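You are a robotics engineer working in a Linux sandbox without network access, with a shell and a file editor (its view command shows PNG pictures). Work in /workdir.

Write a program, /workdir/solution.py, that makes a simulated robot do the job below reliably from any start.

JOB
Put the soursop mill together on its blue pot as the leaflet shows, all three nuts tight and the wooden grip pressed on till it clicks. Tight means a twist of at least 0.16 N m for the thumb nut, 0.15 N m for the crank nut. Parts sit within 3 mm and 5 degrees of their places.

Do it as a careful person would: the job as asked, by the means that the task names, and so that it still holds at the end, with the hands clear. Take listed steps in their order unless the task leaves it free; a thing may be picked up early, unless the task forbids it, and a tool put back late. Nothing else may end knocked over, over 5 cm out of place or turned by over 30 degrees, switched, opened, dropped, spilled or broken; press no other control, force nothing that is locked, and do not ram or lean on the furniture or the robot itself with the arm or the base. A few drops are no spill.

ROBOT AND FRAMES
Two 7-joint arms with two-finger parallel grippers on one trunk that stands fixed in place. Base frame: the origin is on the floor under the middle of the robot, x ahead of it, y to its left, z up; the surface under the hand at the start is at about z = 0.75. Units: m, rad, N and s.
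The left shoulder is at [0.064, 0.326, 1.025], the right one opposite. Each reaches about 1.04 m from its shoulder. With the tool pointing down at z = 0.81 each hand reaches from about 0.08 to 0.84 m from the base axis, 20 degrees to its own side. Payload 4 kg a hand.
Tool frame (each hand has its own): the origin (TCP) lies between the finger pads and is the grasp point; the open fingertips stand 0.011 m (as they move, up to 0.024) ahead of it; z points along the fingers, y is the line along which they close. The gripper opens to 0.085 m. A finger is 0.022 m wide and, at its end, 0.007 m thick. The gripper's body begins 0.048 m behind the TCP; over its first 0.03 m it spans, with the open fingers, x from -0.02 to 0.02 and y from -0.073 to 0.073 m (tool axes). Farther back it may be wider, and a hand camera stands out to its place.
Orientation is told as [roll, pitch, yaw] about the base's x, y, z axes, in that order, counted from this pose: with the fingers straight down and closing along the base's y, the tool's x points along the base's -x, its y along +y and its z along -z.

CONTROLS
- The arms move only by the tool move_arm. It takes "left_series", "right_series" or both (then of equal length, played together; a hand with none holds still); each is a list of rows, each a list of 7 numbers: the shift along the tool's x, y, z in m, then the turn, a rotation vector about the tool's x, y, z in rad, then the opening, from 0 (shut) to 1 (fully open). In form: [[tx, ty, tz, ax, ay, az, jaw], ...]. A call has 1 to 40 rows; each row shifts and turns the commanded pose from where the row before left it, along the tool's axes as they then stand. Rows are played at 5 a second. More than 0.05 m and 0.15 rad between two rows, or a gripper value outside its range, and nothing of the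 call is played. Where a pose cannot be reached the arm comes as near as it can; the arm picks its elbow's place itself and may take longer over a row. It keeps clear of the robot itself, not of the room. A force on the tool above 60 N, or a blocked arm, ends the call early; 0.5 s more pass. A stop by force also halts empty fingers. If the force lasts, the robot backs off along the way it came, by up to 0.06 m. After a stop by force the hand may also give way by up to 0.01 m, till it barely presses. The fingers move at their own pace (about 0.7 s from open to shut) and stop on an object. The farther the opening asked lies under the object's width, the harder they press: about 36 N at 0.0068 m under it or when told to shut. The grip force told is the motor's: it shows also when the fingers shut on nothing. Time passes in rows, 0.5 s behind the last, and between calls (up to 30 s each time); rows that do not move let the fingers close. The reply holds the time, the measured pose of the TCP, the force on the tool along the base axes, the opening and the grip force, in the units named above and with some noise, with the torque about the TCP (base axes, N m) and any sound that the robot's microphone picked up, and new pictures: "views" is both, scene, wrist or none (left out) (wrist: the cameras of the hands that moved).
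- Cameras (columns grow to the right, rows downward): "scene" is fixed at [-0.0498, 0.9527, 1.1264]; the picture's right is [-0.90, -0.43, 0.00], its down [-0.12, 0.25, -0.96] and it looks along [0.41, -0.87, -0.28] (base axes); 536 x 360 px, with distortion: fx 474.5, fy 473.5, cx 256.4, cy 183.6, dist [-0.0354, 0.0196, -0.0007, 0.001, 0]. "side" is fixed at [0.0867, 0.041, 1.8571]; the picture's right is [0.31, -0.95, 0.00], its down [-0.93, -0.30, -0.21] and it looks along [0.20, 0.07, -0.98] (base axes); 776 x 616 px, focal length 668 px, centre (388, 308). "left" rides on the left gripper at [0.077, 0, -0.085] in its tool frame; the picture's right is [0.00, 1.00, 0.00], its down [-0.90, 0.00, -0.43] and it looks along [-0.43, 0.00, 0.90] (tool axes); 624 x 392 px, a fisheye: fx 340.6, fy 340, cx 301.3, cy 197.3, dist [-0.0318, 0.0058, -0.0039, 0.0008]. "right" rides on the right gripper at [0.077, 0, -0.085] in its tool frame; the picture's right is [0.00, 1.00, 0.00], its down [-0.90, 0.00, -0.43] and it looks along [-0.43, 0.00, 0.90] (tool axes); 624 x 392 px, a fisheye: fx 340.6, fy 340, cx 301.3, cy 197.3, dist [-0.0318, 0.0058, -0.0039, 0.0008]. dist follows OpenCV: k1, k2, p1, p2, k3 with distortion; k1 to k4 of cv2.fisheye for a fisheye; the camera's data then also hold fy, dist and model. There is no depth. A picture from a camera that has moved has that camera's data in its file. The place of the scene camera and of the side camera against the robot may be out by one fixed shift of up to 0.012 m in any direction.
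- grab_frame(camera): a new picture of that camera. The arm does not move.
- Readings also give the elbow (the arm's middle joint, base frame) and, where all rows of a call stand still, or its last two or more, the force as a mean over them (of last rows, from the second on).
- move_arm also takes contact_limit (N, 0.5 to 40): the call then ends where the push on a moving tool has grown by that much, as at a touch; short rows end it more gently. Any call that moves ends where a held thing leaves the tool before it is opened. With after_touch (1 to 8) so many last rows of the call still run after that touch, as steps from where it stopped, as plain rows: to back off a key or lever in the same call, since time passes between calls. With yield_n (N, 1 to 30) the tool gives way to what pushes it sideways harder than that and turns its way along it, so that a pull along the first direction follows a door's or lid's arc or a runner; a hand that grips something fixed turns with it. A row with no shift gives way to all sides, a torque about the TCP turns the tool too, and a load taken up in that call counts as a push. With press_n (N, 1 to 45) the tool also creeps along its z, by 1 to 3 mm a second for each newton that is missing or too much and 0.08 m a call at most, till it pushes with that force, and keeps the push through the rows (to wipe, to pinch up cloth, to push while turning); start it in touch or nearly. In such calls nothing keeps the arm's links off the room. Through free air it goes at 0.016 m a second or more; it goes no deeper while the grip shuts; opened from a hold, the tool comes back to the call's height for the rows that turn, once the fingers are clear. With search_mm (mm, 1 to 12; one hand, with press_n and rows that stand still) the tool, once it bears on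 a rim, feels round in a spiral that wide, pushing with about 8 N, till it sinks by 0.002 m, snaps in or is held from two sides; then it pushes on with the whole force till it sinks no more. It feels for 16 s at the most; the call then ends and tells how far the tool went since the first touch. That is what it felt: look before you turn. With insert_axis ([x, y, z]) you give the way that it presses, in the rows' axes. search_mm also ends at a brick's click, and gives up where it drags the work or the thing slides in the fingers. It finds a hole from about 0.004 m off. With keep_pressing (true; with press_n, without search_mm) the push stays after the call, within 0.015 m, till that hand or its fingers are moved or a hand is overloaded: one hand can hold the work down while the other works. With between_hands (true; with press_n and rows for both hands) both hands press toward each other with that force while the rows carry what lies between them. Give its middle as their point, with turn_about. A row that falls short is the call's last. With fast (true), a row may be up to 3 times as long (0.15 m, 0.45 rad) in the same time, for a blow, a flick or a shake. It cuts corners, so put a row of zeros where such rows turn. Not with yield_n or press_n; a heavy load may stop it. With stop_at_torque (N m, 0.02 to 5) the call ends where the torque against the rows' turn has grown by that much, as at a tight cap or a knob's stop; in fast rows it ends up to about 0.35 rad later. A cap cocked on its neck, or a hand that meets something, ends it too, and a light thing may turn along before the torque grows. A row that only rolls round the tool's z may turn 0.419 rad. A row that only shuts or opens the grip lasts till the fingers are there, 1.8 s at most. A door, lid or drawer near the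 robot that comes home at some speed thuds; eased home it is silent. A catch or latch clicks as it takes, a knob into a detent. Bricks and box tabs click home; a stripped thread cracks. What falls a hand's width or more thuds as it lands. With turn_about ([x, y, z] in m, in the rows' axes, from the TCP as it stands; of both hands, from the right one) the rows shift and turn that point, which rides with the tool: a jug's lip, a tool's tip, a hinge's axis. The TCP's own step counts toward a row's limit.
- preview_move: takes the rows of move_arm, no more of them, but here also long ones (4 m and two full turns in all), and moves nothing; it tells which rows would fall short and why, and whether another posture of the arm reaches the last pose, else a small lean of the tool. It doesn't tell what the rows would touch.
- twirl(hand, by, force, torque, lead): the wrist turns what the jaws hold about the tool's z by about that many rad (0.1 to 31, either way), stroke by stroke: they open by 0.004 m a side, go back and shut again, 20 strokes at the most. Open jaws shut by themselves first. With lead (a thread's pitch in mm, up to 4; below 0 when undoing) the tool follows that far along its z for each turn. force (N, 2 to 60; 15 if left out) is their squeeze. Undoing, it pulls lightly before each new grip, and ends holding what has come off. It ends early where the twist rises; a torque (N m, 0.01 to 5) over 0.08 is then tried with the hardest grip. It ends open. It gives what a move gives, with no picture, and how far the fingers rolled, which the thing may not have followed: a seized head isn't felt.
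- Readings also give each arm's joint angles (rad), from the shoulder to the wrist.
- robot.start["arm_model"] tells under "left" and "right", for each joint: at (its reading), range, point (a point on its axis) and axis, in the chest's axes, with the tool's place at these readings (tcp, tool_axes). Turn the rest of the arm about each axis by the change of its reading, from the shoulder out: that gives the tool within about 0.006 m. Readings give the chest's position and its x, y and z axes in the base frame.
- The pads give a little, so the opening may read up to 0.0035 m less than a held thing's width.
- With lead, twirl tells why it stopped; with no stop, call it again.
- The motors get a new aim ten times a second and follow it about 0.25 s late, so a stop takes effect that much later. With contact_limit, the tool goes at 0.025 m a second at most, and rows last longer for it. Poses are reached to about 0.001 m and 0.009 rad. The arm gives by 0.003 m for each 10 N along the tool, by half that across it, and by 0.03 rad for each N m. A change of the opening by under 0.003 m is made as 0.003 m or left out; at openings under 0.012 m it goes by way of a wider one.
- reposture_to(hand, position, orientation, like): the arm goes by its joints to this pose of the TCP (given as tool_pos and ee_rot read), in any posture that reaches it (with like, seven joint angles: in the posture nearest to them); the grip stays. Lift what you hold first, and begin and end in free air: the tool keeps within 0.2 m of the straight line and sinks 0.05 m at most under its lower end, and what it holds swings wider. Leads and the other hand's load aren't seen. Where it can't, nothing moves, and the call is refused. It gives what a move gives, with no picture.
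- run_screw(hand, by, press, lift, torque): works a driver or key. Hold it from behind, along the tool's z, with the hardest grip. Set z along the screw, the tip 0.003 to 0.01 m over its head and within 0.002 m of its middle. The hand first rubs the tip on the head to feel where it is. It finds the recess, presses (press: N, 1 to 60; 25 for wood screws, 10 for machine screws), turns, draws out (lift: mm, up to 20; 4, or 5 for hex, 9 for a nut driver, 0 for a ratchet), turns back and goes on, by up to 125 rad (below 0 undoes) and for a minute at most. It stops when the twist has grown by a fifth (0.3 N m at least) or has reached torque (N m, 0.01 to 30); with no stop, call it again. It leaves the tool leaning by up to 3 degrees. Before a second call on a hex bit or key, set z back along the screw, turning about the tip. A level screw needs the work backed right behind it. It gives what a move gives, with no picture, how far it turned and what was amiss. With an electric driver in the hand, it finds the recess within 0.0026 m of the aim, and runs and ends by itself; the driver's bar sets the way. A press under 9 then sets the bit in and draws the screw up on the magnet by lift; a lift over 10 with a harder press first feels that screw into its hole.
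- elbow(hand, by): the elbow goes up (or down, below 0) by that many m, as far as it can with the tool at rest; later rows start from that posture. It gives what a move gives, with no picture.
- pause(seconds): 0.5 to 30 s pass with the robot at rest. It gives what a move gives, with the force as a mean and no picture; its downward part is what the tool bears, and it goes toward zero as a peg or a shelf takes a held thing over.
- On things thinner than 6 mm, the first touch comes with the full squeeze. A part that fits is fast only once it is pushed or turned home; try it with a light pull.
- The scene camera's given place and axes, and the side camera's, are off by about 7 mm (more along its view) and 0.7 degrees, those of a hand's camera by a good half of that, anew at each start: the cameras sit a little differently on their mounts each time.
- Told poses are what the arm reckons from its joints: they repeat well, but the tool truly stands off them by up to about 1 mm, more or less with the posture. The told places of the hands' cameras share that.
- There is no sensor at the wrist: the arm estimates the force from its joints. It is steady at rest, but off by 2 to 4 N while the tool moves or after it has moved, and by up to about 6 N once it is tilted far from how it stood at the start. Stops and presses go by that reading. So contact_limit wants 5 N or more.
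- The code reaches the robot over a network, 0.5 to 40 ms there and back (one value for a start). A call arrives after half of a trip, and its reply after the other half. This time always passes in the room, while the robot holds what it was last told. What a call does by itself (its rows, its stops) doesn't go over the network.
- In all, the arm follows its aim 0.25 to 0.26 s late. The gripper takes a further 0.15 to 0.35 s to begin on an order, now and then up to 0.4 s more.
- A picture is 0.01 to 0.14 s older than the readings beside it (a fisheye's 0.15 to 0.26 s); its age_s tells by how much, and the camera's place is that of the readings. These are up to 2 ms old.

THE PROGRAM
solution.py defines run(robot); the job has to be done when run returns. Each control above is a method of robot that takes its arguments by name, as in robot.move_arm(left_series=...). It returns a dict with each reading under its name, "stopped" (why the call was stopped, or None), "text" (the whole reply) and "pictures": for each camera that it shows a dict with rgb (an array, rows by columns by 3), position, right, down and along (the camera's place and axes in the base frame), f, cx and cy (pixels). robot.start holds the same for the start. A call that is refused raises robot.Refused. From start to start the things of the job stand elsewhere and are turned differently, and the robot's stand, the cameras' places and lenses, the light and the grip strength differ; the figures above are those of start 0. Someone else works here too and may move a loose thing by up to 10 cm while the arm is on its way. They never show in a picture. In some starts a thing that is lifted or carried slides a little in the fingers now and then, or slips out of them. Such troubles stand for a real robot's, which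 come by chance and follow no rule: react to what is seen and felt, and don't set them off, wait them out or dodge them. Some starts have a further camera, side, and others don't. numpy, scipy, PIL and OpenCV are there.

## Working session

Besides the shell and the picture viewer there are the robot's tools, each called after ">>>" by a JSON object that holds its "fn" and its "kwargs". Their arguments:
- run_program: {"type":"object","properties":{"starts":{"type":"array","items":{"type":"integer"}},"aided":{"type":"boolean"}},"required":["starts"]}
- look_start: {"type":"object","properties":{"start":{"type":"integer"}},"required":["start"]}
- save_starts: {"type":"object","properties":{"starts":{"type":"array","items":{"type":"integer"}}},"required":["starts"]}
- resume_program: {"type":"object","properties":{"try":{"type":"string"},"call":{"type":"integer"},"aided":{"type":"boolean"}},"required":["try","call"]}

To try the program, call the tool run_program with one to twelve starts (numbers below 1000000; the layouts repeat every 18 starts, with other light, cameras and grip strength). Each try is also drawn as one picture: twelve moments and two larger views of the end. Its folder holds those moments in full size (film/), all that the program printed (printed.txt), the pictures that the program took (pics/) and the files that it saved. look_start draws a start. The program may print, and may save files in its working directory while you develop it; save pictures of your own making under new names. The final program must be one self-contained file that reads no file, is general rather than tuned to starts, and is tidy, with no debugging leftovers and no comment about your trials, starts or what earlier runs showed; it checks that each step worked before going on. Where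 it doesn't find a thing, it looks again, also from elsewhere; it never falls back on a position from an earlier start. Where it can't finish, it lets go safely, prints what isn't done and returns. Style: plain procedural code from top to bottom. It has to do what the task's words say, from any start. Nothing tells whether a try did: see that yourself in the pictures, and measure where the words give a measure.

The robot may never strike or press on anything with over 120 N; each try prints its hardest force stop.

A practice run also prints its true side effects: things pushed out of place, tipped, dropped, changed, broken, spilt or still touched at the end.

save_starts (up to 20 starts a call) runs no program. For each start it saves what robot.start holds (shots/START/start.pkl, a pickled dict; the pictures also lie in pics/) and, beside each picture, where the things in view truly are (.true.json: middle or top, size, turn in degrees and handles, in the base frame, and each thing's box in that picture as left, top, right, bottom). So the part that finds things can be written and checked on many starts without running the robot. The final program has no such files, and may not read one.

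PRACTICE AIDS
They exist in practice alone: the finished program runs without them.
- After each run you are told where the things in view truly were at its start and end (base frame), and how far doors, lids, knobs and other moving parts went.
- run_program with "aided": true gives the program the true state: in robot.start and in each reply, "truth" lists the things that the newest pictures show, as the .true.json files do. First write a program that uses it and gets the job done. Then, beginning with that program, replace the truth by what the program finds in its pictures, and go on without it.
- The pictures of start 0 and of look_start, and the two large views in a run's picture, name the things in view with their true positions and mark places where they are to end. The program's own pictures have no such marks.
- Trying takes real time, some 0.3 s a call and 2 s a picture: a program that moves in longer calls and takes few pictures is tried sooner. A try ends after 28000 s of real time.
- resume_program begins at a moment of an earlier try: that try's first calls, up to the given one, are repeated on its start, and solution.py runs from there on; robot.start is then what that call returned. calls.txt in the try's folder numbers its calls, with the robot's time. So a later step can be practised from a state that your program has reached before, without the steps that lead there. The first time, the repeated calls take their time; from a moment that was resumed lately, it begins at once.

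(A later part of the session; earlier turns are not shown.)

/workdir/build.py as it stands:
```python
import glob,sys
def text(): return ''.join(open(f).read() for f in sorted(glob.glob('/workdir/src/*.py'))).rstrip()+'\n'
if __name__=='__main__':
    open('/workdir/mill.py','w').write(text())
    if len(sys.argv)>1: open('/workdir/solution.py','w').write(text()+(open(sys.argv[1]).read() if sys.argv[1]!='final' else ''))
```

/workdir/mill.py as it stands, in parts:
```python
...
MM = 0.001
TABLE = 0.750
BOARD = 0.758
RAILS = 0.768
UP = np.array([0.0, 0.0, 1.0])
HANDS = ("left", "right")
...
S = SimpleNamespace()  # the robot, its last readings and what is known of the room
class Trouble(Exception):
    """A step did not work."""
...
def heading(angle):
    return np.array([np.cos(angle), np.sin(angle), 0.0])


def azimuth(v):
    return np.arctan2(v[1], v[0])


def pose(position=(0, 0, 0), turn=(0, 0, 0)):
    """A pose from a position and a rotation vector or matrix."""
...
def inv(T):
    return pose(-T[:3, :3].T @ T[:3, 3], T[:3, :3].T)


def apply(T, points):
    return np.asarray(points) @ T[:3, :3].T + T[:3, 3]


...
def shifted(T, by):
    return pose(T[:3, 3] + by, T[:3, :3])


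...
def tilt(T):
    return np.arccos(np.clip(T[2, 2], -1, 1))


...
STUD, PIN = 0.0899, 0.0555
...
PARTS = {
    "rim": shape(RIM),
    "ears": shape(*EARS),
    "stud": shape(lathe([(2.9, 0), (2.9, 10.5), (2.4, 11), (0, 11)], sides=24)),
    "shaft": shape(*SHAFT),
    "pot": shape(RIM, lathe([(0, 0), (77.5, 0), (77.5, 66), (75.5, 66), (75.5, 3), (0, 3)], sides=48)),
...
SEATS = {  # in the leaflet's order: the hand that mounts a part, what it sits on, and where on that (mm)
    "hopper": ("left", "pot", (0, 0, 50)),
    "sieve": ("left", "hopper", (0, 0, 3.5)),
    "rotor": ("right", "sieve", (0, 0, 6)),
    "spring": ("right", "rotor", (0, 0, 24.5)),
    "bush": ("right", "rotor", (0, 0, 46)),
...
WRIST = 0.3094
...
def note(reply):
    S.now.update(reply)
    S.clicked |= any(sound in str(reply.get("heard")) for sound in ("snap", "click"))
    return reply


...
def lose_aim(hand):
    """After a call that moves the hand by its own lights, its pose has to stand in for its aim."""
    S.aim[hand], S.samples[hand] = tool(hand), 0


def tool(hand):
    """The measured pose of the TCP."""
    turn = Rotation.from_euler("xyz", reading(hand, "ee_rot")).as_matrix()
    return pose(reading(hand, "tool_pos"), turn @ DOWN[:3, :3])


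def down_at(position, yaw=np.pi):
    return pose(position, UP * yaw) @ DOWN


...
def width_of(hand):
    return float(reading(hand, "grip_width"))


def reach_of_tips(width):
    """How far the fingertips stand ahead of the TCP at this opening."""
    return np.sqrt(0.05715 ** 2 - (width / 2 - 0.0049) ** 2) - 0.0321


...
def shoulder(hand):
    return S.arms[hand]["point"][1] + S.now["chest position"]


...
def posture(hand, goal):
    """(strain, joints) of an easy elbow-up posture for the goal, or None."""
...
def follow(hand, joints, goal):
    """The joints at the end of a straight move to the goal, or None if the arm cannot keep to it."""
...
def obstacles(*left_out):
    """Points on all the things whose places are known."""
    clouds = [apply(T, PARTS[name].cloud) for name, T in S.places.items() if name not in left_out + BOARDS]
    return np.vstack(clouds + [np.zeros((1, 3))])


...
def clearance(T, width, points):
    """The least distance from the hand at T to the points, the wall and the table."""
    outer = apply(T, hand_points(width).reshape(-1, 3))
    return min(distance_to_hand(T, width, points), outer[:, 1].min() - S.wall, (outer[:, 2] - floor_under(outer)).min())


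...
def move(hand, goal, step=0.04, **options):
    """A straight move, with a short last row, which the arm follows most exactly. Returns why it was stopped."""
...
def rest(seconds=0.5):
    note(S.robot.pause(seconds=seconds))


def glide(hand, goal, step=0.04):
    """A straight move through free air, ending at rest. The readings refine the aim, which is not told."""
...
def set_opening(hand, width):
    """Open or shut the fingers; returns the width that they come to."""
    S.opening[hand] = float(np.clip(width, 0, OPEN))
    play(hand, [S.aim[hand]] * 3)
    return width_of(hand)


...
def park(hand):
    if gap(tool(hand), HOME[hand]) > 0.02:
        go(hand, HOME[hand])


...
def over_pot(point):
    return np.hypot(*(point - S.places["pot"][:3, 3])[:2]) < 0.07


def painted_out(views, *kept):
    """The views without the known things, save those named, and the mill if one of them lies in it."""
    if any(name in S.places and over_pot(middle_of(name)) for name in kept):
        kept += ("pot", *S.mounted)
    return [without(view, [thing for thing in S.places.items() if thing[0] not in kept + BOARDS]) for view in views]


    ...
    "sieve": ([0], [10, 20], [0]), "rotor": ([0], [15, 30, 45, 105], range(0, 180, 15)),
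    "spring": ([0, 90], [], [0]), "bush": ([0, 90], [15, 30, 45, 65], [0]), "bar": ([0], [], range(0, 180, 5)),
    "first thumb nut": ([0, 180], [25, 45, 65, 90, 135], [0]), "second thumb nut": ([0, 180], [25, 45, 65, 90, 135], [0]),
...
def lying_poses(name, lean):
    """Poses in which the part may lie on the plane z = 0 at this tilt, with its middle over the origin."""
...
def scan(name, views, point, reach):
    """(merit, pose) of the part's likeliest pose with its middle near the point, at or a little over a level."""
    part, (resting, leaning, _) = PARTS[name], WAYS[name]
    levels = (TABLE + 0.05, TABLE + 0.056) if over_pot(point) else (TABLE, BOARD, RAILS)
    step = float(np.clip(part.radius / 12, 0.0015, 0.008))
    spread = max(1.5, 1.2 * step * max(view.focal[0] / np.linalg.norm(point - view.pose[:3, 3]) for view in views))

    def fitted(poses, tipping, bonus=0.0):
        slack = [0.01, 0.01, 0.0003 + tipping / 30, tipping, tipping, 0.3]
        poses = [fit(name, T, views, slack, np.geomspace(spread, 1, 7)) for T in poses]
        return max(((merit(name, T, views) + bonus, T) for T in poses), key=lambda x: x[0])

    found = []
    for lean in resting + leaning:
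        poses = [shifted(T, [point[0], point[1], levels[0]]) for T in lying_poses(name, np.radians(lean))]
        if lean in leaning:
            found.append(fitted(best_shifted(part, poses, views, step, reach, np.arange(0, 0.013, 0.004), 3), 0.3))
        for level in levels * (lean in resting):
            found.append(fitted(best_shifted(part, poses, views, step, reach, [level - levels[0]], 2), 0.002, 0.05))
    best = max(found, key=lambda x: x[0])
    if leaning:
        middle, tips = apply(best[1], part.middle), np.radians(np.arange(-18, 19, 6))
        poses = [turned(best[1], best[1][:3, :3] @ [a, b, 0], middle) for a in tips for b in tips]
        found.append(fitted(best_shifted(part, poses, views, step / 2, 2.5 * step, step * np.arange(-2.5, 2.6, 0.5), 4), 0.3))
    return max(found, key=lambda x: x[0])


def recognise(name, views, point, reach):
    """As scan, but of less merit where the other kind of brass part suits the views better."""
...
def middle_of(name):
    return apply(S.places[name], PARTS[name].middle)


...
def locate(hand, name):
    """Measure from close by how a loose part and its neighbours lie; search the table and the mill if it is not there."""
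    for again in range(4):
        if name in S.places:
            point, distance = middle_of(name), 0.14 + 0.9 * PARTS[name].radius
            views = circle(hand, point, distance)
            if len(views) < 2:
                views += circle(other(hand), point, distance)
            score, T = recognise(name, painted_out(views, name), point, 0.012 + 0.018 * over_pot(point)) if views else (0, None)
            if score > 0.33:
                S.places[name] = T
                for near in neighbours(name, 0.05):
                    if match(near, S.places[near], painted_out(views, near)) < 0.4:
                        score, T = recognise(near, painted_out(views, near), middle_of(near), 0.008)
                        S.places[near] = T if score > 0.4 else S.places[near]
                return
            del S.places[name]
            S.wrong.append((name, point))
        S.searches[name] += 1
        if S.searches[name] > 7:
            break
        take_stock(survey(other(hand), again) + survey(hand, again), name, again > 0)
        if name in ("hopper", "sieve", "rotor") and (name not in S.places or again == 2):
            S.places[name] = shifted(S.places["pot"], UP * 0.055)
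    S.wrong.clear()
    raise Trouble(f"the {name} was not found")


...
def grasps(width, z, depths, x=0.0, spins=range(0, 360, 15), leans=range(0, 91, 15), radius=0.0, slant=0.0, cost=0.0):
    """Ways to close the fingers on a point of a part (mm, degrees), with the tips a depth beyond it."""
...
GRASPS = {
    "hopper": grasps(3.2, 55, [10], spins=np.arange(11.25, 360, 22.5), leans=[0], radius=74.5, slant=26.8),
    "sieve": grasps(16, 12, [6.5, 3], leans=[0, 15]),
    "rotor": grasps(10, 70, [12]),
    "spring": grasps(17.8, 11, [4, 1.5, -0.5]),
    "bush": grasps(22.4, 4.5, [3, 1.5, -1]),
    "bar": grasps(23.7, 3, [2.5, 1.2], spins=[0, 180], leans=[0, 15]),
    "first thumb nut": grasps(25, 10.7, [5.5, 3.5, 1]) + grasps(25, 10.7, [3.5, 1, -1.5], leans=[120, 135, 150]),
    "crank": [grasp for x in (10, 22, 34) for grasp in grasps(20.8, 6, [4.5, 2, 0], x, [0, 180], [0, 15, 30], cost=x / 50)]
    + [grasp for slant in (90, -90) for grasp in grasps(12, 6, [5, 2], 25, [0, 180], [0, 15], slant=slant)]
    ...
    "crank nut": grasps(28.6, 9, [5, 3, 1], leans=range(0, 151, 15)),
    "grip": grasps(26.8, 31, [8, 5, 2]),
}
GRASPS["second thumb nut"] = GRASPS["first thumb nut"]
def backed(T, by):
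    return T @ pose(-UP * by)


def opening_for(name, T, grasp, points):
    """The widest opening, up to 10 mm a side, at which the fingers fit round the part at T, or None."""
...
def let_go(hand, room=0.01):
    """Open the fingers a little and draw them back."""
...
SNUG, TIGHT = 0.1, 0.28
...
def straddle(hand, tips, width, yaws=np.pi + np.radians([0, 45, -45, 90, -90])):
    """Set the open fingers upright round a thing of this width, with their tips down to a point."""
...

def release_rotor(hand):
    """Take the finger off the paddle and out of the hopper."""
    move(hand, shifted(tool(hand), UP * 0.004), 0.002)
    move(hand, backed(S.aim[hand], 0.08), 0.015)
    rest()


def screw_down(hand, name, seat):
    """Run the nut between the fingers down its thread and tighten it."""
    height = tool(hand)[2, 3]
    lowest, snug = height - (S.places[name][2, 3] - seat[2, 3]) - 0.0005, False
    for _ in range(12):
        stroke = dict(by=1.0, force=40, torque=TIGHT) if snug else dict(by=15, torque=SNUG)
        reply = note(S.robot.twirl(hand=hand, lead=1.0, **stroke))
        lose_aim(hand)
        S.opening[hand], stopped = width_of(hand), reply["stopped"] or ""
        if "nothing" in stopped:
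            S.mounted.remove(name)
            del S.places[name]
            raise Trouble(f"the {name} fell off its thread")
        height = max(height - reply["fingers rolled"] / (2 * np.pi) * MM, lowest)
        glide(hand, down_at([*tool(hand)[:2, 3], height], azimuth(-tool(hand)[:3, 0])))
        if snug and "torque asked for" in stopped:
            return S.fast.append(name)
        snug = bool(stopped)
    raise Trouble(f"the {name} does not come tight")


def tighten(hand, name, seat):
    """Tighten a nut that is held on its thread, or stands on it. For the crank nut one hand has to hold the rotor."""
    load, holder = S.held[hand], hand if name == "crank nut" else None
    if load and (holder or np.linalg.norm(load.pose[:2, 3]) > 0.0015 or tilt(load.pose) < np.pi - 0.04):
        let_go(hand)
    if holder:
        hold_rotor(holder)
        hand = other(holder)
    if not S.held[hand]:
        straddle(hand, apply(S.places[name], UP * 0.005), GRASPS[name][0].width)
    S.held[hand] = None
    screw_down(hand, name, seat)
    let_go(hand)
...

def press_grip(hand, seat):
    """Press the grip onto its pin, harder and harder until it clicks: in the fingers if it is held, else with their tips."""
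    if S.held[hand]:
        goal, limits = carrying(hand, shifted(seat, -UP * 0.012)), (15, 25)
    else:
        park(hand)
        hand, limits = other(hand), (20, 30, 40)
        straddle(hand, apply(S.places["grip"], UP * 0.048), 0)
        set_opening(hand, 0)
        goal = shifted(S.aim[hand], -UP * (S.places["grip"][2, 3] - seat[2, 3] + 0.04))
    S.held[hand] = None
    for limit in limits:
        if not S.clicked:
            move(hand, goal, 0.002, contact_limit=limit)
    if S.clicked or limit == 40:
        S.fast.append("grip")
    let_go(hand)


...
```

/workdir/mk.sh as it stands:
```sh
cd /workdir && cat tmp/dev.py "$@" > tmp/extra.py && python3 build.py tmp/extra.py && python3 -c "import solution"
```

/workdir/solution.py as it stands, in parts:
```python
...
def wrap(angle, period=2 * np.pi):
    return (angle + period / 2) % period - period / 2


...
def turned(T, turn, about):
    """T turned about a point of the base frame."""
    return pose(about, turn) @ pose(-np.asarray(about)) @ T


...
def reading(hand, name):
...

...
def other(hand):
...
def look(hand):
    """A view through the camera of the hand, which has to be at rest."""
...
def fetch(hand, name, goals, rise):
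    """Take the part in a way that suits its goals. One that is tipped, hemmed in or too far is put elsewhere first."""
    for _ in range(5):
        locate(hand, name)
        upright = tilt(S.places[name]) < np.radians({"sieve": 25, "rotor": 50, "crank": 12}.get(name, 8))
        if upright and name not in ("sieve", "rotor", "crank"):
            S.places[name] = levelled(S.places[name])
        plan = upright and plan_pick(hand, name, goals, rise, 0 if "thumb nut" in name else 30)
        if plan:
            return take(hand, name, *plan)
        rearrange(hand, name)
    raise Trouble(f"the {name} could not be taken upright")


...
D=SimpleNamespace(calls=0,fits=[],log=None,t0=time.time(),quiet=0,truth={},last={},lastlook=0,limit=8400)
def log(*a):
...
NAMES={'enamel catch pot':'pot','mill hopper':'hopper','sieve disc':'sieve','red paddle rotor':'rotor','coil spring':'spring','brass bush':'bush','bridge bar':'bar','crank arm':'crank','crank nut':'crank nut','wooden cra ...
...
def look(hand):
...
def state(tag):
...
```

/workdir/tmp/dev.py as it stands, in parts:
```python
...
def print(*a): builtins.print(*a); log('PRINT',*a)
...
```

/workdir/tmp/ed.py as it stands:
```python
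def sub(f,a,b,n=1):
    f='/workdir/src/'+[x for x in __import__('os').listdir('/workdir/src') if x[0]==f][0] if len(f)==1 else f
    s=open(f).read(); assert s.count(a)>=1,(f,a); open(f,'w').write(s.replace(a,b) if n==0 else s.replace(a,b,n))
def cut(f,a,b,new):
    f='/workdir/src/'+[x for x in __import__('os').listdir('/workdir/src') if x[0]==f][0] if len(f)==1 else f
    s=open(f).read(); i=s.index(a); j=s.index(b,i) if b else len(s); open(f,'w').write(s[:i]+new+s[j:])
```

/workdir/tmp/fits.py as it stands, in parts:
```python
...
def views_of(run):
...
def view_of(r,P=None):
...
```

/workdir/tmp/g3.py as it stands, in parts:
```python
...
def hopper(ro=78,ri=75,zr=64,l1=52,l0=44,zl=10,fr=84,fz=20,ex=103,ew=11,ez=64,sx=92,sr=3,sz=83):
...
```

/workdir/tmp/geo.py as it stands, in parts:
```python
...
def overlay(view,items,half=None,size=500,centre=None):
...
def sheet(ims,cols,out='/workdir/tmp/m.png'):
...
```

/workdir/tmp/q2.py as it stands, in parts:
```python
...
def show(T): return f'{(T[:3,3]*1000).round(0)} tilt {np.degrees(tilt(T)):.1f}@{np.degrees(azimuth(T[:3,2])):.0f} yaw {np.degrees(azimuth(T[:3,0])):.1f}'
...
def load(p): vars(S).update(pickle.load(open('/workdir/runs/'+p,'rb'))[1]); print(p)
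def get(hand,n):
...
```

View /workdir/runs/039_start89/film.png

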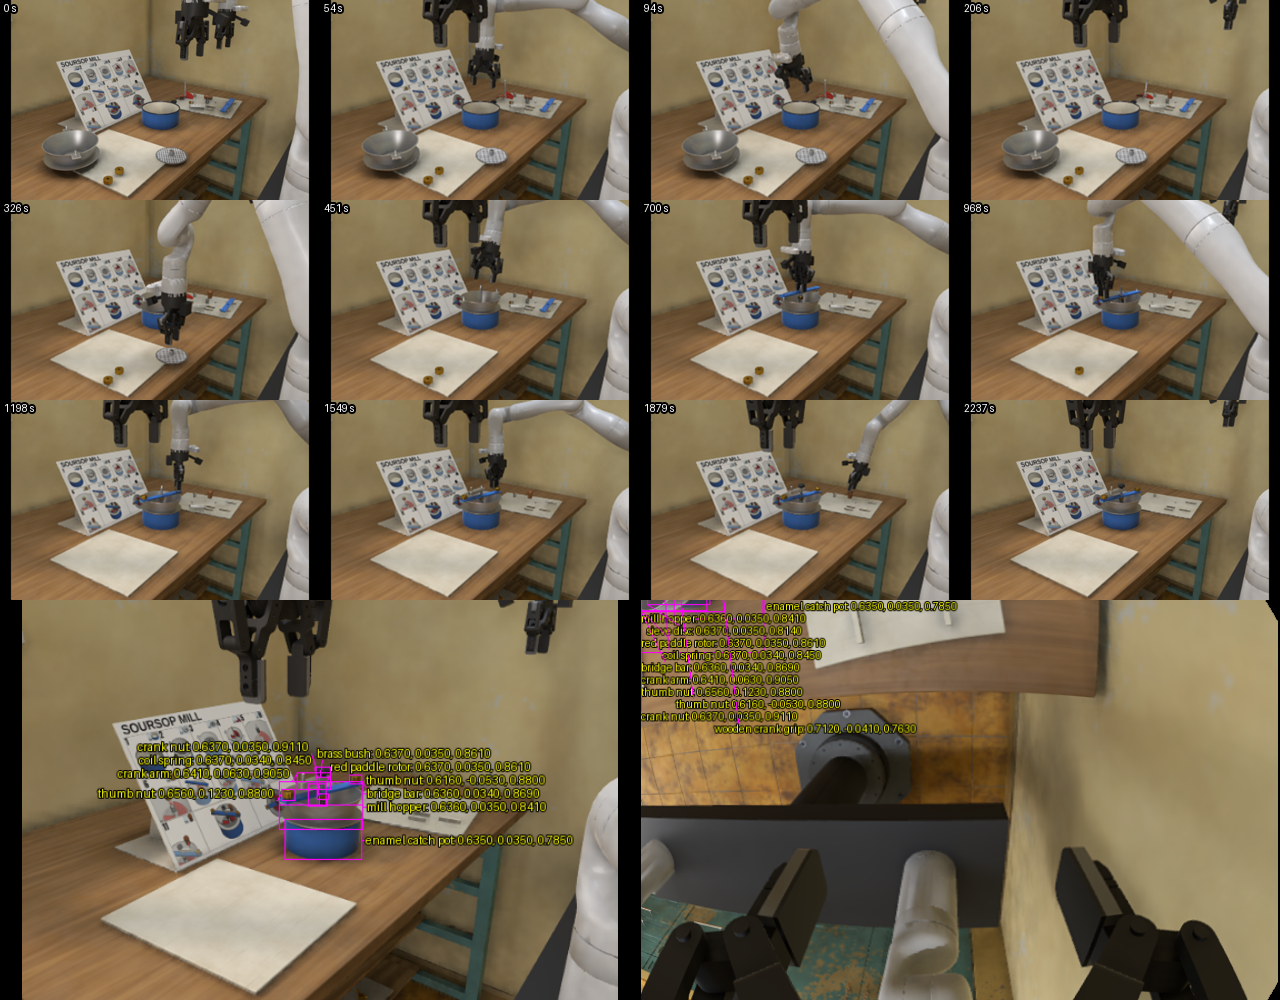

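```bash
cd /workdir && cat > tmp/e1.py <<'E'
from ed import *
sub('a','''    return pose(-T[:3, :3].T @ T[:3, 3], T[:3, :3].T)
''','''    return np.linalg.inv(T)
''')
sub('i','''    "bar": grasps(23.7, 3, [2.5, 1.2], spins=[0, 180], leans=[0, 15]),
''','''    "bar": grasps(23.7, 3, [2.5, 1.2], spins=[0, 180], leans=[0, 15])
    + [grasp for x in (-45, -25, 25, 45) for grasp in grasps(23.7, 3, [2.5], x, [0, 180], [0, 15, 30], cost=3)],
''')
sub('i','''    "grip": grasps(26.8, 31, [8, 5, 2]),
''','''    "grip": grasps(26.8, 31, [8, 5, 2]) + grasps(42, 21, [7, 4], leans=[0], slant=90, cost=2)
    + grasps(42, 21, [7, 4], leans=[0], slant=-90, cost=2),
''')
E
PYTHONPATH=tmp python3 tmp/e1.py && python3 build.py && cat > tmp/q5.py <<'E'
exec(open('/workdir/tmp/q2.py').read().split("load('038")[0])
load('039_start89/cp_873_grip.pkl'); print(show(S.places['pot']),show(S.places['leaflet'])); get('right','grip')
def feas(n,T):
    pts=obstacles(n); ok=[]
    for g in GRASPS[n]:
        H=T@g.pose
        if H[2,2]<-0.45 and opening_for(n,T,g,pts) and any(posture(h,backed(H,0.06)) for h in HANDS): return True
    return False
rng=np.random.default_rng(0)
for cp,n,lean in (('039_start78/cp_435_bush.pkl','bush',0),('039_start78/cp_435_bush.pkl','spring',90),('039_start89/cp_492_second_thumb_nut.pkl','second thumb nut',0),('039_start89/cp_684_crank_nut.pkl','crank nut',0),('039_start89/cp_782_grip.pkl','grip',85)):
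    load(cp); S.places.pop(n,None); res=''
    for k in range(14):
        for tr in range(200):
            r,a=rng.uniform(0.02,0.042),rng.uniform(0,6.28)
            P=lying_poses(n,np.radians(lean)); T=shifted(P[rng.integers(len(P))],[*(S.places['pot'][:2,3]+r*heading(a)[:2]),0.8068])
            if cKDTree(obstacles(n,'sieve')).query(apply(T,PARTS[n].cloud))[0].min()>0.0025: break
        else: continue
        res+=f' r{r*1000:.0f}'+'+-'[not feas(n,T)]
    print(n,res)
E
time python3 tmp/q5.py
```

```text
039_start89/cp_873_grip.pkl
[635.  35. 751.] tilt 0.1@-158 yaw -0.9 [873. 107. 750.] tilt 0.0@0 yaw 2.0
  take right grip 90
  down [ 471. -124.  764.] tilt 85.0@158 yaw -22.5
  take right grip 45
  down [ 464. -128.  753.] tilt 0.0@-112 yaw -22.5
  take right grip 15
  time 2
039_start78/cp_435_bush.pkl
bush  r21- r38- r32- r38- r39- r27- r35- r35- r35- r25- r39- r25- r22- r24-
039_start78/cp_435_bush.pkl
spring  r28- r31- r39- r38- r28- r32- r32- r24- r29- r36- r30- r37- r37- r32-
039_start89/cp_492_second_thumb_nut.pkl
second thumb nut  r33- r29- r29- r33- r31- r37- r25- r36- r33- r25- r38- r36- r24- r33-
039_start89/cp_684_crank_nut.pkl
crank nut  r36- r33- r33- r27- r31- r33- r23- r35- r33- r26- r35- r28- r23- r32-
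039_start89/cp_782_grip.pkl
grip  r30- r31-
real	7m58.944s
user	7m58.738s
sys	0m0.100s
```

```bash
cd /workdir && cat > tmp/e1.py <<'E'
from ed import *
cut('j','def release_rotor(hand):','def press_grip(hand, seat):','''def release_rotor(hand):
    """Take the finger off the paddle and out of the hopper."""
    move(hand, shifted(tool(hand), UP * 0.004), 0.002)
    move(hand, backed(S.aim[hand], 0.08), 0.015)
    rest()


def hold_mill(hand):
    """Pinch the end of the bar on the hand's side, with the camera outwards, so that the mill cannot turn."""
    end = apply(S.places["bar"], [STUD if hand == "left" else -STUD, 0, 0.003])
    straddle(hand, end, GRASPS["first thumb nut"][0].width, azimuth(S.places["bar"][:3, 3] - end) + np.zeros(1))
    if abs(set_opening(hand, 0) - 0.024) > 0.004:
        raise Trouble("the fingers missed the end of the bar")


def screw_down(hand, name, seat):
    """Run the nut between the fingers down its thread, and tighten it till it has twice stood the full twist."""
    height = tool(hand)[2, 3]
    lowest, stops = height - (S.places[name][2, 3] - seat[2, 3]) - 0.0005, 0
    for _ in range(12):
        stroke = dict(by=1.0, force=60, torque=TIGHT) if stops else dict(by=15, torque=SNUG)
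        reply = note(S.robot.twirl(hand=hand, lead=1.0, **stroke))
        lose_aim(hand)
        S.opening[hand], stopped = width_of(hand), reply["stopped"] or ""
        if "nothing" in stopped:
            S.mounted.remove(name)
            del S.places[name]
            raise Trouble(f"the fingers lost the {name}")
        height = max(height - reply["fingers rolled"] / (2 * np.pi) * MM, lowest)
        glide(hand, down_at([*tool(hand)[:2, 3], height], azimuth(-tool(hand)[:3, 0])))
        stops = stops + 1 if "torque asked for" in stopped else int(bool(stopped))
        if stops == 3:
            return S.fast.append(name)
    raise Trouble(f"the {name} does not come tight")


def tighten(hand, name, seat):
    """Tighten a nut that is held on its thread, or stands on it. One hand turns it, the other holds against that."""
    turner, holder = HANDS[::-1] if name == "second thumb nut" else HANDS
    hold, release = (hold_rotor, release_rotor) if name == "crank nut" else (hold_mill, let_go)
    load = S.held[hand]
    if load and (hand == holder or np.linalg.norm(load.pose[:2, 3]) > 0.0015 or tilt(load.pose) < np.pi - 0.04):
        let_go(hand)
    S.held[hand], between_fingers = None, S.held[turner]
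    hold(holder)
    if not between_fingers:
        straddle(turner, apply(S.places[name], UP * 0.005), GRASPS[name][0].width)
    screw_down(turner, name, seat)
    let_go(turner)
    park(turner)
    release(holder)


''')
sub('h','''"bar": ([0], [], range(0, 180, 5)),''','''"bar": ([0], [6, 25], range(0, 180, 5)),''')
sub('h','''    levels = (TABLE + 0.05, TABLE + 0.056) if over_pot(point) else (TABLE, BOARD, RAILS)
''','''    levels = TABLE + np.array([0.05, 0.056, 0.1155, 0.1215]) if over_pot(point) else np.array([TABLE, BOARD, RAILS])
    heights = np.arange(0, 0.075, 0.008) if over_pot(point) else np.arange(0, 0.013, 0.004)
''')
sub('h','''np.arange(0, 0.013, 0.004), 3), 0.3))
        for level in levels * (lean in resting):
''','''heights, 3), 0.3))
        for level in levels if lean in resting else ():
''')
sub('h','''point, 0.012 + 0.018 * over_pot(point)) if views''','''point, 0.05 if over_pot(point) else 0.012) if views''')
sub('h','''        if name in ("hopper", "sieve", "rotor") and (name not in S.places or again == 2):
            S.places[name] = shifted(S.places["pot"], UP * 0.055)
''','''        if PARTS[name].radius > 0.035 and (name not in S.places or again == 2):
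            level = UP * (0.1155 if name in ("bar", "crank") else 0.055)
            S.places[name] = pose(apply(S.places["pot"], level) - PARTS[name].middle * [1, 1, 0])
''')
E
PYTHONPATH=tmp python3 tmp/e1.py && python3 build.py && cat tmp/ed.py tmp/q4.py && cat > tmp/q6.py <<'E'
exec(open('/workdir/tmp/q2.py').read().split("load('038")[0])
print({n:round(PARTS[n].radius*1000) for n in SEATS})
import io,contextlib
for d in sorted(glob.glob('/workdir/runs/03[489]_*')):
    c=sorted(glob.glob(d+'/cp_*first_thumb*'))
    if not c: continue
    with contextlib.redirect_stdout(io.StringIO()): load(c[0][14:])
    out=f"{d[-11:]} L{int(d[-2:])%18} pot {(S.places['pot'][:2,3]*1000).round()} bar {np.degrees(azimuth(S.places['bar'][:3,0])):.0f} "
    for h in HANDS:
        end=apply(S.places['bar'],[STUD if h=='left' else -STUD,0,0.003]); g=down_at(end+UP*reach_of_tips(0.025),azimuth(S.places['bar'][:3,3]-end))
        p=posture(h,shifted(g,UP*0.04)); out+=f" {h} "+(f"{p[0]:.1f} j7 {p[1][6]:.1f} {follow(h,p[1],g) is not None} clr {clearance(g,0.039,obstacles())*1000:.1f} d{np.linalg.norm(apply(shifted(g,UP*0.04),-UP*WRIST)-shoulder(h)):.3f}" if p else 'NONE')
    print(out)
E
python3 tmp/q6.py
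```

```text
def sub(f,a,b,n=1):
    f='/workdir/src/'+[x for x in __import__('os').listdir('/workdir/src') if x[0]==f][0] if len(f)==1 else f
    s=open(f).read(); assert s.count(a)>=1,(f,a); open(f,'w').write(s.replace(a,b) if n==0 else s.replace(a,b,n))
def cut(f,a,b,new):
    f='/workdir/src/'+[x for x in __import__('os').listdir('/workdir/src') if x[0]==f][0] if len(f)==1 else f
    s=open(f).read(); i=s.index(a); j=s.index(b,i) if b else len(s); open(f,'w').write(s[:i]+new+s[j:])
import sys; sys.path.insert(0,'/workdir/tmp')
from fits import *
import mill,re,glob,fits
for run in sorted(glob.glob('/workdir/runs/038*')):
    cp=sorted(glob.glob(run+'/cp_*_hopper.pkl'),key=lambda f:int(f.split('cp_')[1].split('_')[0]))[0]
    vars(S).update(pickle.load(open(cp,'rb'))[1])
    R=[r for c,r in views_of(run).items() if c<40 and not r['places']]
    V=[view_of(r,r['reading']@CAMERA@S.mount[r['id'][2]]) for r in R]
    t=[x for r in R for x in r['truth'] if x['name']=='coil spring'][0]
    first=[r for c,r in views_of(run).items() if 'grip' in r['places']][0]; S.places=dict(first['places'])
    S.places.pop('spring',None); U=painted_out(V); out=''
    for likely,spot in likely_spots('spring',U,S.table)[:3]:
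        point=apply(spot,UP*0.017); near=best_views(U,point); m,X=recognise('spring',near,point,0.012)
        out+=f' | l{likely:.1f} e{np.linalg.norm(apply(X,PARTS["spring"].middle)-t["centre"])*1000:.0f} m{m:.2f} t{np.degrees(tilt(X)):.0f} {np.array([along_coils(X,v) for v in near]).round(2)}'
    print(run[-2:],len(V),'true',t['tilt'],out,flush=True); fits._V.clear()
{'hopper': 106, 'sieve': 52, 'rotor': 68, 'spring': 14, 'bush': 12, 'bar': 103, 'first thumb nut': 15, 'second thumb nut': 15, 'crank': 42, 'crank nut': 15, 'grip': 23}
034_start59 L5 pot [540. 139.] bar 81  left 0.0 j7 -1.6 True clr 4.2 d0.552 right 0.0 j7 -2.4 True clr 4.2 d0.643
034_start60 L6 pot [530. 101.] bar 76  left 0.0 j7 -1.6 True clr 4.1 d0.557 right 0.1 j7 -2.5 True clr 4.3 d0.608
034_start61 L7 pot [606. -36.] bar 70  left 0.0 j7 -1.7 True clr 4.2 d0.678 right 0.0 j7 -2.3 True clr 4.2 d0.602
034_start62 L8 pot [558. 141.] bar 81  left 0.0 j7 -1.6 True clr 4.1 d0.567 right 0.0 j7 -2.4 True clr 4.2 d0.658
034_start63 L9 pot [379.  44.] bar 59  left 0.0 j7 -1.5 True clr 4.2 d0.479 right 1.1 j7 -2.9 True clr 4.2 d0.462
034_start64 L10 pot [445.  64.] bar 68  left 0.0 j7 -1.6 True clr 4.2 d0.509 right 0.6 j7 -2.7 True clr 4.2 d0.520
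034_start65 L11 pot [459.  59.] bar 69  left 0.0 j7 -1.6 True clr 4.2 d0.520 right 0.4 j7 -2.6 True clr 4.2 d0.529
034_start66 L12 pot [397.  48.] bar 65  left 0.0 j7 -1.6 True clr 4.2 d0.480 right 0.8 j7 -2.8 True clr 4.2 d0.478
034_start67 L13 pot [405. 133.] bar 76  left 0.0 j7 -1.6 True clr 4.2 d0.440 right 0.5 j7 -2.7 True clr 4.2 d0.543
038_start54 L0 pot [479. 113.] bar 75  left 0.0 j7 -1.6 True clr 4.2 d0.514 right 0.3 j7 -2.6 True clr 4.2 d0.578
038_start56 L2 pot [587.  36.] bar 73  left 0.0 j7 -1.6 True clr 4.1 d0.632 right 0.0 j7 -2.4 True clr 4.3 d0.616
038_start68 L14 pot [494.  55.] bar 73  left 0.0 j7 -1.7 True clr 4.2 d0.547 right 0.2 j7 -2.5 True clr 4.2 d0.555
038_start69 L15 pot [569. -18.] bar 70  left 0.0 j7 -1.7 True clr 4.2 d0.640 right 0.0 j7 -2.4 True clr 4.3 d0.577
038_start70 L16 pot [588.  17.] bar 73  left 0.0 j7 -1.7 True clr 4.2 d0.639 right 0.0 j7 -2.3 True clr 4.2 d0.610
038_start71 L17 pot [640.  35.] bar 75  left 0.0 j7 -1.6 True clr 4.2 d0.677 right 0.0 j7 -2.3 True clr 4.2 d0.662
038_start75 L3 pot [503.  86.] bar 73  left 0.0 j7 -1.6 True clr 4.1 d0.544 right 0.3 j7 -2.5 True clr 4.3 d0.577
038_start76 L4 pot [489.  30.] bar 70  left 0.0 j7 -1.7 True clr 4.2 d0.555 right 0.2 j7 -2.5 True clr 4.1 d0.534
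038_start80 L8 pot [558. 141.] bar 81  left 0.0 j7 -1.6 True clr 4.2 d0.567 right 0.0 j7 -2.4 True clr 4.2 d0.659
038_start81 L9 pot [378.  40.] bar 64  left 0.0 j7 -1.7 True clr 4.2 d0.469 right 0.8 j7 -2.8 True clr 4.2 d0.460
038_start84 L12 pot [396.  48.] bar 65  left 0.0 j7 -1.6 True clr 4.2 d0.478 right 0.8 j7 -2.8 True clr 4.2 d0.477
039_start73 L1 pot [511.  48.] bar 72  left 0.0 j7 -1.6 True clr 4.2 d0.563 right 0.2 j7 -2.5 True clr 4.2 d0.563
039_start77 L5 pot [539. 138.] bar 82  left 0.0 j7 -1.6 True clr 4.1 d0.550 right 0.0 j7 -2.4 True clr 4.2 d0.643
039_start79 L7 pot [602. -34.] bar 70  left 0.0 j7 -1.7 True clr 4.1 d0.674 right 0.0 j7 -2.3 True clr 4.2 d0.599
039_start82 L10 pot [443.  65.] bar 69  left 0.0 j7 -1.6 True clr 4.2 d0.504 right 0.5 j7 -2.7 True clr 4.2 d0.521
039_start83 L11 pot [458.  61.] bar 70  left 0.0 j7 -1.6 True clr 4.1 d0.516 right 0.4 j7 -2.6 True clr 4.2 d0.530
039_start85 L13 pot [404. 134.] bar 75  left 0.0 j7 -1.6 True clr 4.2 d0.444 right 0.6 j7 -2.7 True clr 4.2 d0.544
039_start86 L14 pot [497.  52.] bar 72  left 0.0 j7 -1.6 True clr 4.1 d0.550 right 0.2 j7 -2.5 True clr 4.2 d0.555
039_start87 L15 pot [567. -19.] bar 69  left 0.0 j7 -1.7 True clr 4.2 d0.639 right 0.0 j7 -2.4 True clr 4.2 d0.575
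039_start88 L16 pot [588.  18.] bar 73  left 0.0 j7 -1.7 True clr 4.1 d0.639 right 0.0 j7 -2.3 True clr 4.2 d0.612
039_start89 L17 pot [639.  35.] bar 77  left 0.0 j7 -1.7 True clr 4.2 d0.672 right 0.0 j7 -2.2 True clr 4.2 d0.665
039_start98 L8 pot [557. 138.] bar 83  left 0.0 j7 -1.6 True clr 4.2 d0.564 right 0.0 j7 -2.4 True clr 4.2 d0.657
```

```bash
cd /workdir && cat > tmp/e1.py <<'E'
from ed import *
cut('j','''    load = S.held[hand]
    if load and (hand == holder''','''        straddle(turner, apply''','''    load = S.held[hand]
    ready = load and hand == turner and np.linalg.norm(load.pose[:2, 3]) < 0.0015 and tilt(load.pose) > np.pi - 0.04
    if load and not ready:
        let_go(hand)
    S.held[hand] = None
    hold(holder)
    if not ready:
''')
sub('j','''azimuth(S.places["bar"][:3, 3] - end) + np.zeros(1))''','''[azimuth(S.places["bar"][:3, 3] - end)])''')
E
PYTHONPATH=tmp python3 tmp/e1.py && python3 build.py && cat > tmp/q7.py <<'E'
import sys; sys.path.insert(0,'/workdir/tmp')
from fits import *
exec(open('/workdir/tmp/q2.py').read().split("load('038")[0])
run='/workdir/runs/039_start78'
load('039_start78/cp_698_bar.pkl')
R=[r for c,r in views_of(run).items() if 698<c<712][:3]; V=[view_of(r) for r in R]
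print([r['id'][1] for r in R],[x for x in R[0]['truth'] if x['name']=='bridge bar'])
S.places['bar']=pose(apply(S.places['pot'],UP*0.1155)); t=time.time()
m,T=recognise('bar',painted_out(V,'bar'),middle_of('bar'),0.05); print(m,show(T),time.time()-t)
S.places['bar']=T; get('right','bar'); print(S.held['right'].pose[:3,3])
sheet([overlay(v,[(PARTS['bar'],T)]) for v in V],3)
E
python3 tmp/q7.py
```

```text
039_start78/cp_698_bar.pkl
[701, 704, 707] [{'name': 'bridge bar', 'centre': [0.539, 0.076, 0.869], 'size': [0.206, 0.024, 0.006], 'yaw': 50.0, 'tilt': 180, 'foot_top_z': [0.866, 0.872]}]
0.6443312847207248 [539.  76. 866.] tilt 0.0@-134 yaw 50.2 7.4336347579956055
  take right bar 0
  time 0
[ 0.025 -0.     0.025]
```

View /workdir/tmp/m.png

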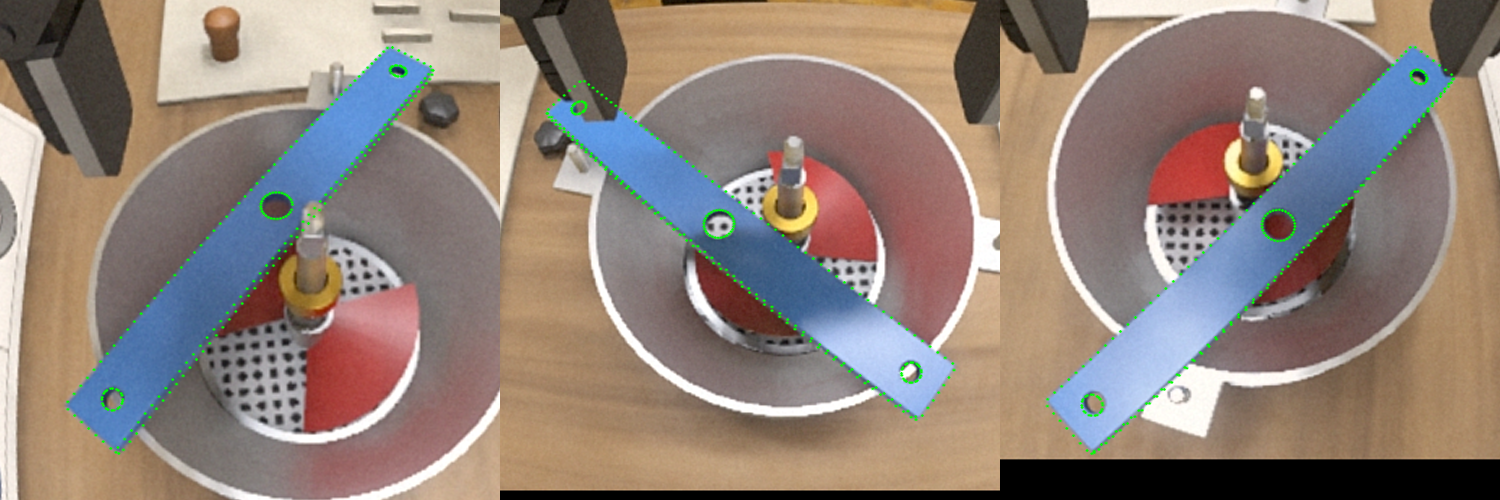

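```bash
cd /workdir && cat > tmp/e1.py <<'E'
from ed import *
sub('i','''"crank": 12}.get(name, 8))
        if upright and name not in ("sieve", "rotor", "crank"):''','''"crank": 12}.get(name, 8))
        if upright and name not in ("sieve", "rotor", "bar", "crank"):''')
E
PYTHONPATH=tmp python3 tmp/e1.py && cat > tmp/x12.py <<'E'
D.limit=6300
START=int(os.getcwd().split('start')[-1])
LADDER=START in (83,87,98,81,79,86)
DROPS={78:{'bar':(0.02,0.03,0.6)},72:{'bar':(-0.035,0.0,-0.3),'grip':(0.07,-0.07,0)},74:{'bar':(0.0,-0.045,0.9),'crank':(0.0,0.02,0.3)},66:{'bar':(0.015,0.01,1.2)},71:{'crank':(0.01,-0.03,0.0)}}.get(START,{})
def nut_angle(hand,name):
    look(hand); p=tool(hand)[:3,3]
    L=[t for t in D.truth if NAMES.get(t['name'])==name.replace('first ','').replace('second ','')]
    B=[t for t in D.truth if NAMES.get(t['name'])==('rotor' if name=='crank nut' else 'hopper')]
    if not L or not B: return np.nan,''
    n=min(L,key=lambda t:np.linalg.norm(p-t['centre']))
    return B[0]['yaw']-n['yaw'],f"base {B[0]['yaw']:.0f} {(np.array(B[0]['centre'][:2])*1000).round()} z {n['centre'][2]*1000:.0f} F {reading(hand,'wrist_force')} Fo {reading(other(hand),'wrist_force')}"
_screw=screw_down
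def screw_down(hand,name,seat):
    ref,txt=nut_angle(hand,name); log('NUT',name,'start',txt); real=S.robot; state=dict(done=False)
    class R:
        def __getattr__(s,k):
            if k!='twirl': return getattr(real,k)
            def one(**kw):
                rep=real.twirl(**kw); note(rep); a,txt=nut_angle(hand,name)
                log('NUT',name,f"tq {kw['torque']} rolled {np.degrees(rep['fingers rolled']):.0f} {'STOP' if 'asked' in (rep['stopped'] or '') else rep['stopped']} N{wrap(a-ref,360):+.0f}",txt); return rep
            def f(**kw):
                if LADDER and kw['torque']==TIGHT and not state['done']:
                    state['done']=True; z=tool(hand)[2,3]
                    for t in (0.16,0.22,0.28,0.34)+(0.42,)*(name!='crank nut'):
                        one(**{**kw,'torque':t}); lose_aim(hand); S.opening[hand]=width_of(hand)
                        glide(hand,down_at([*tool(hand)[:2,3],z],azimuth(-tool(hand)[:3,0])))
                return one(**kw)
            return f
    S.robot=R()
    try: return _screw(hand,name,seat)
    finally: S.robot=real
_thread=thread_on
def thread_on(hand,start,goal,*a):
    n=S.held[hand].name
    if n in DROPS:
        dx,dy,yaw=DROPS.pop(n); T=S.aim[hand]
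        if n=='grip': dx,dy=S.places['pot'][:2,3]+[dx,dy]-T[:2,3]
        glide(hand,shifted(turned(T,UP*yaw,T[:3,3]),[dx,dy,0.005])); set_opening(hand,width_of(hand)+0.02); S.held[hand]=None; rest(1)
        raise Trouble(f'DEV DROP {n}')
    return _thread(hand,start,goal,*a)
E
python3 tmp/lint.py; sh mk.sh tmp/x12.py && python3 -c "import ast;ast.parse(open('solution.py').read())"
```

```text
unused []
S attrs ['aim', 'arms', 'before', 'chance', 'clicked', 'fast', 'held', 'mount', 'mounted', 'now', 'opening', 'places', 'resting', 'robot', 'samples', 'searches', 'table', 'troubled', 'wall', 'wrong']
lines 1879 longest 140
Traceback (most recent call last):
  File "<string>", line 1, in <module>
    import solution
  File "/workdir/solution.py", line 1978, in <module>
    START=int(os.getcwd().split('start')[-1])
ValueError: invalid literal for int() with base 10: '/workdir'
```

```bash
cd /workdir && sed -i "s/^START=.*/START=int(os.getcwd().split('start')[-1]) if 'start' in os.getcwd() else 0/" tmp/x12.py && sh mk.sh tmp/x12.py; grep -n "def thread_on\|def screw_down" solution.py
```

```text
1586:def thread_on(hand, start, goal, allowed_short, lever=None):
1729:def screw_down(hand, name, seat):
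1989:def screw_down(hand,name,seat):
2009:def thread_on(hand,start,goal,*a):
```

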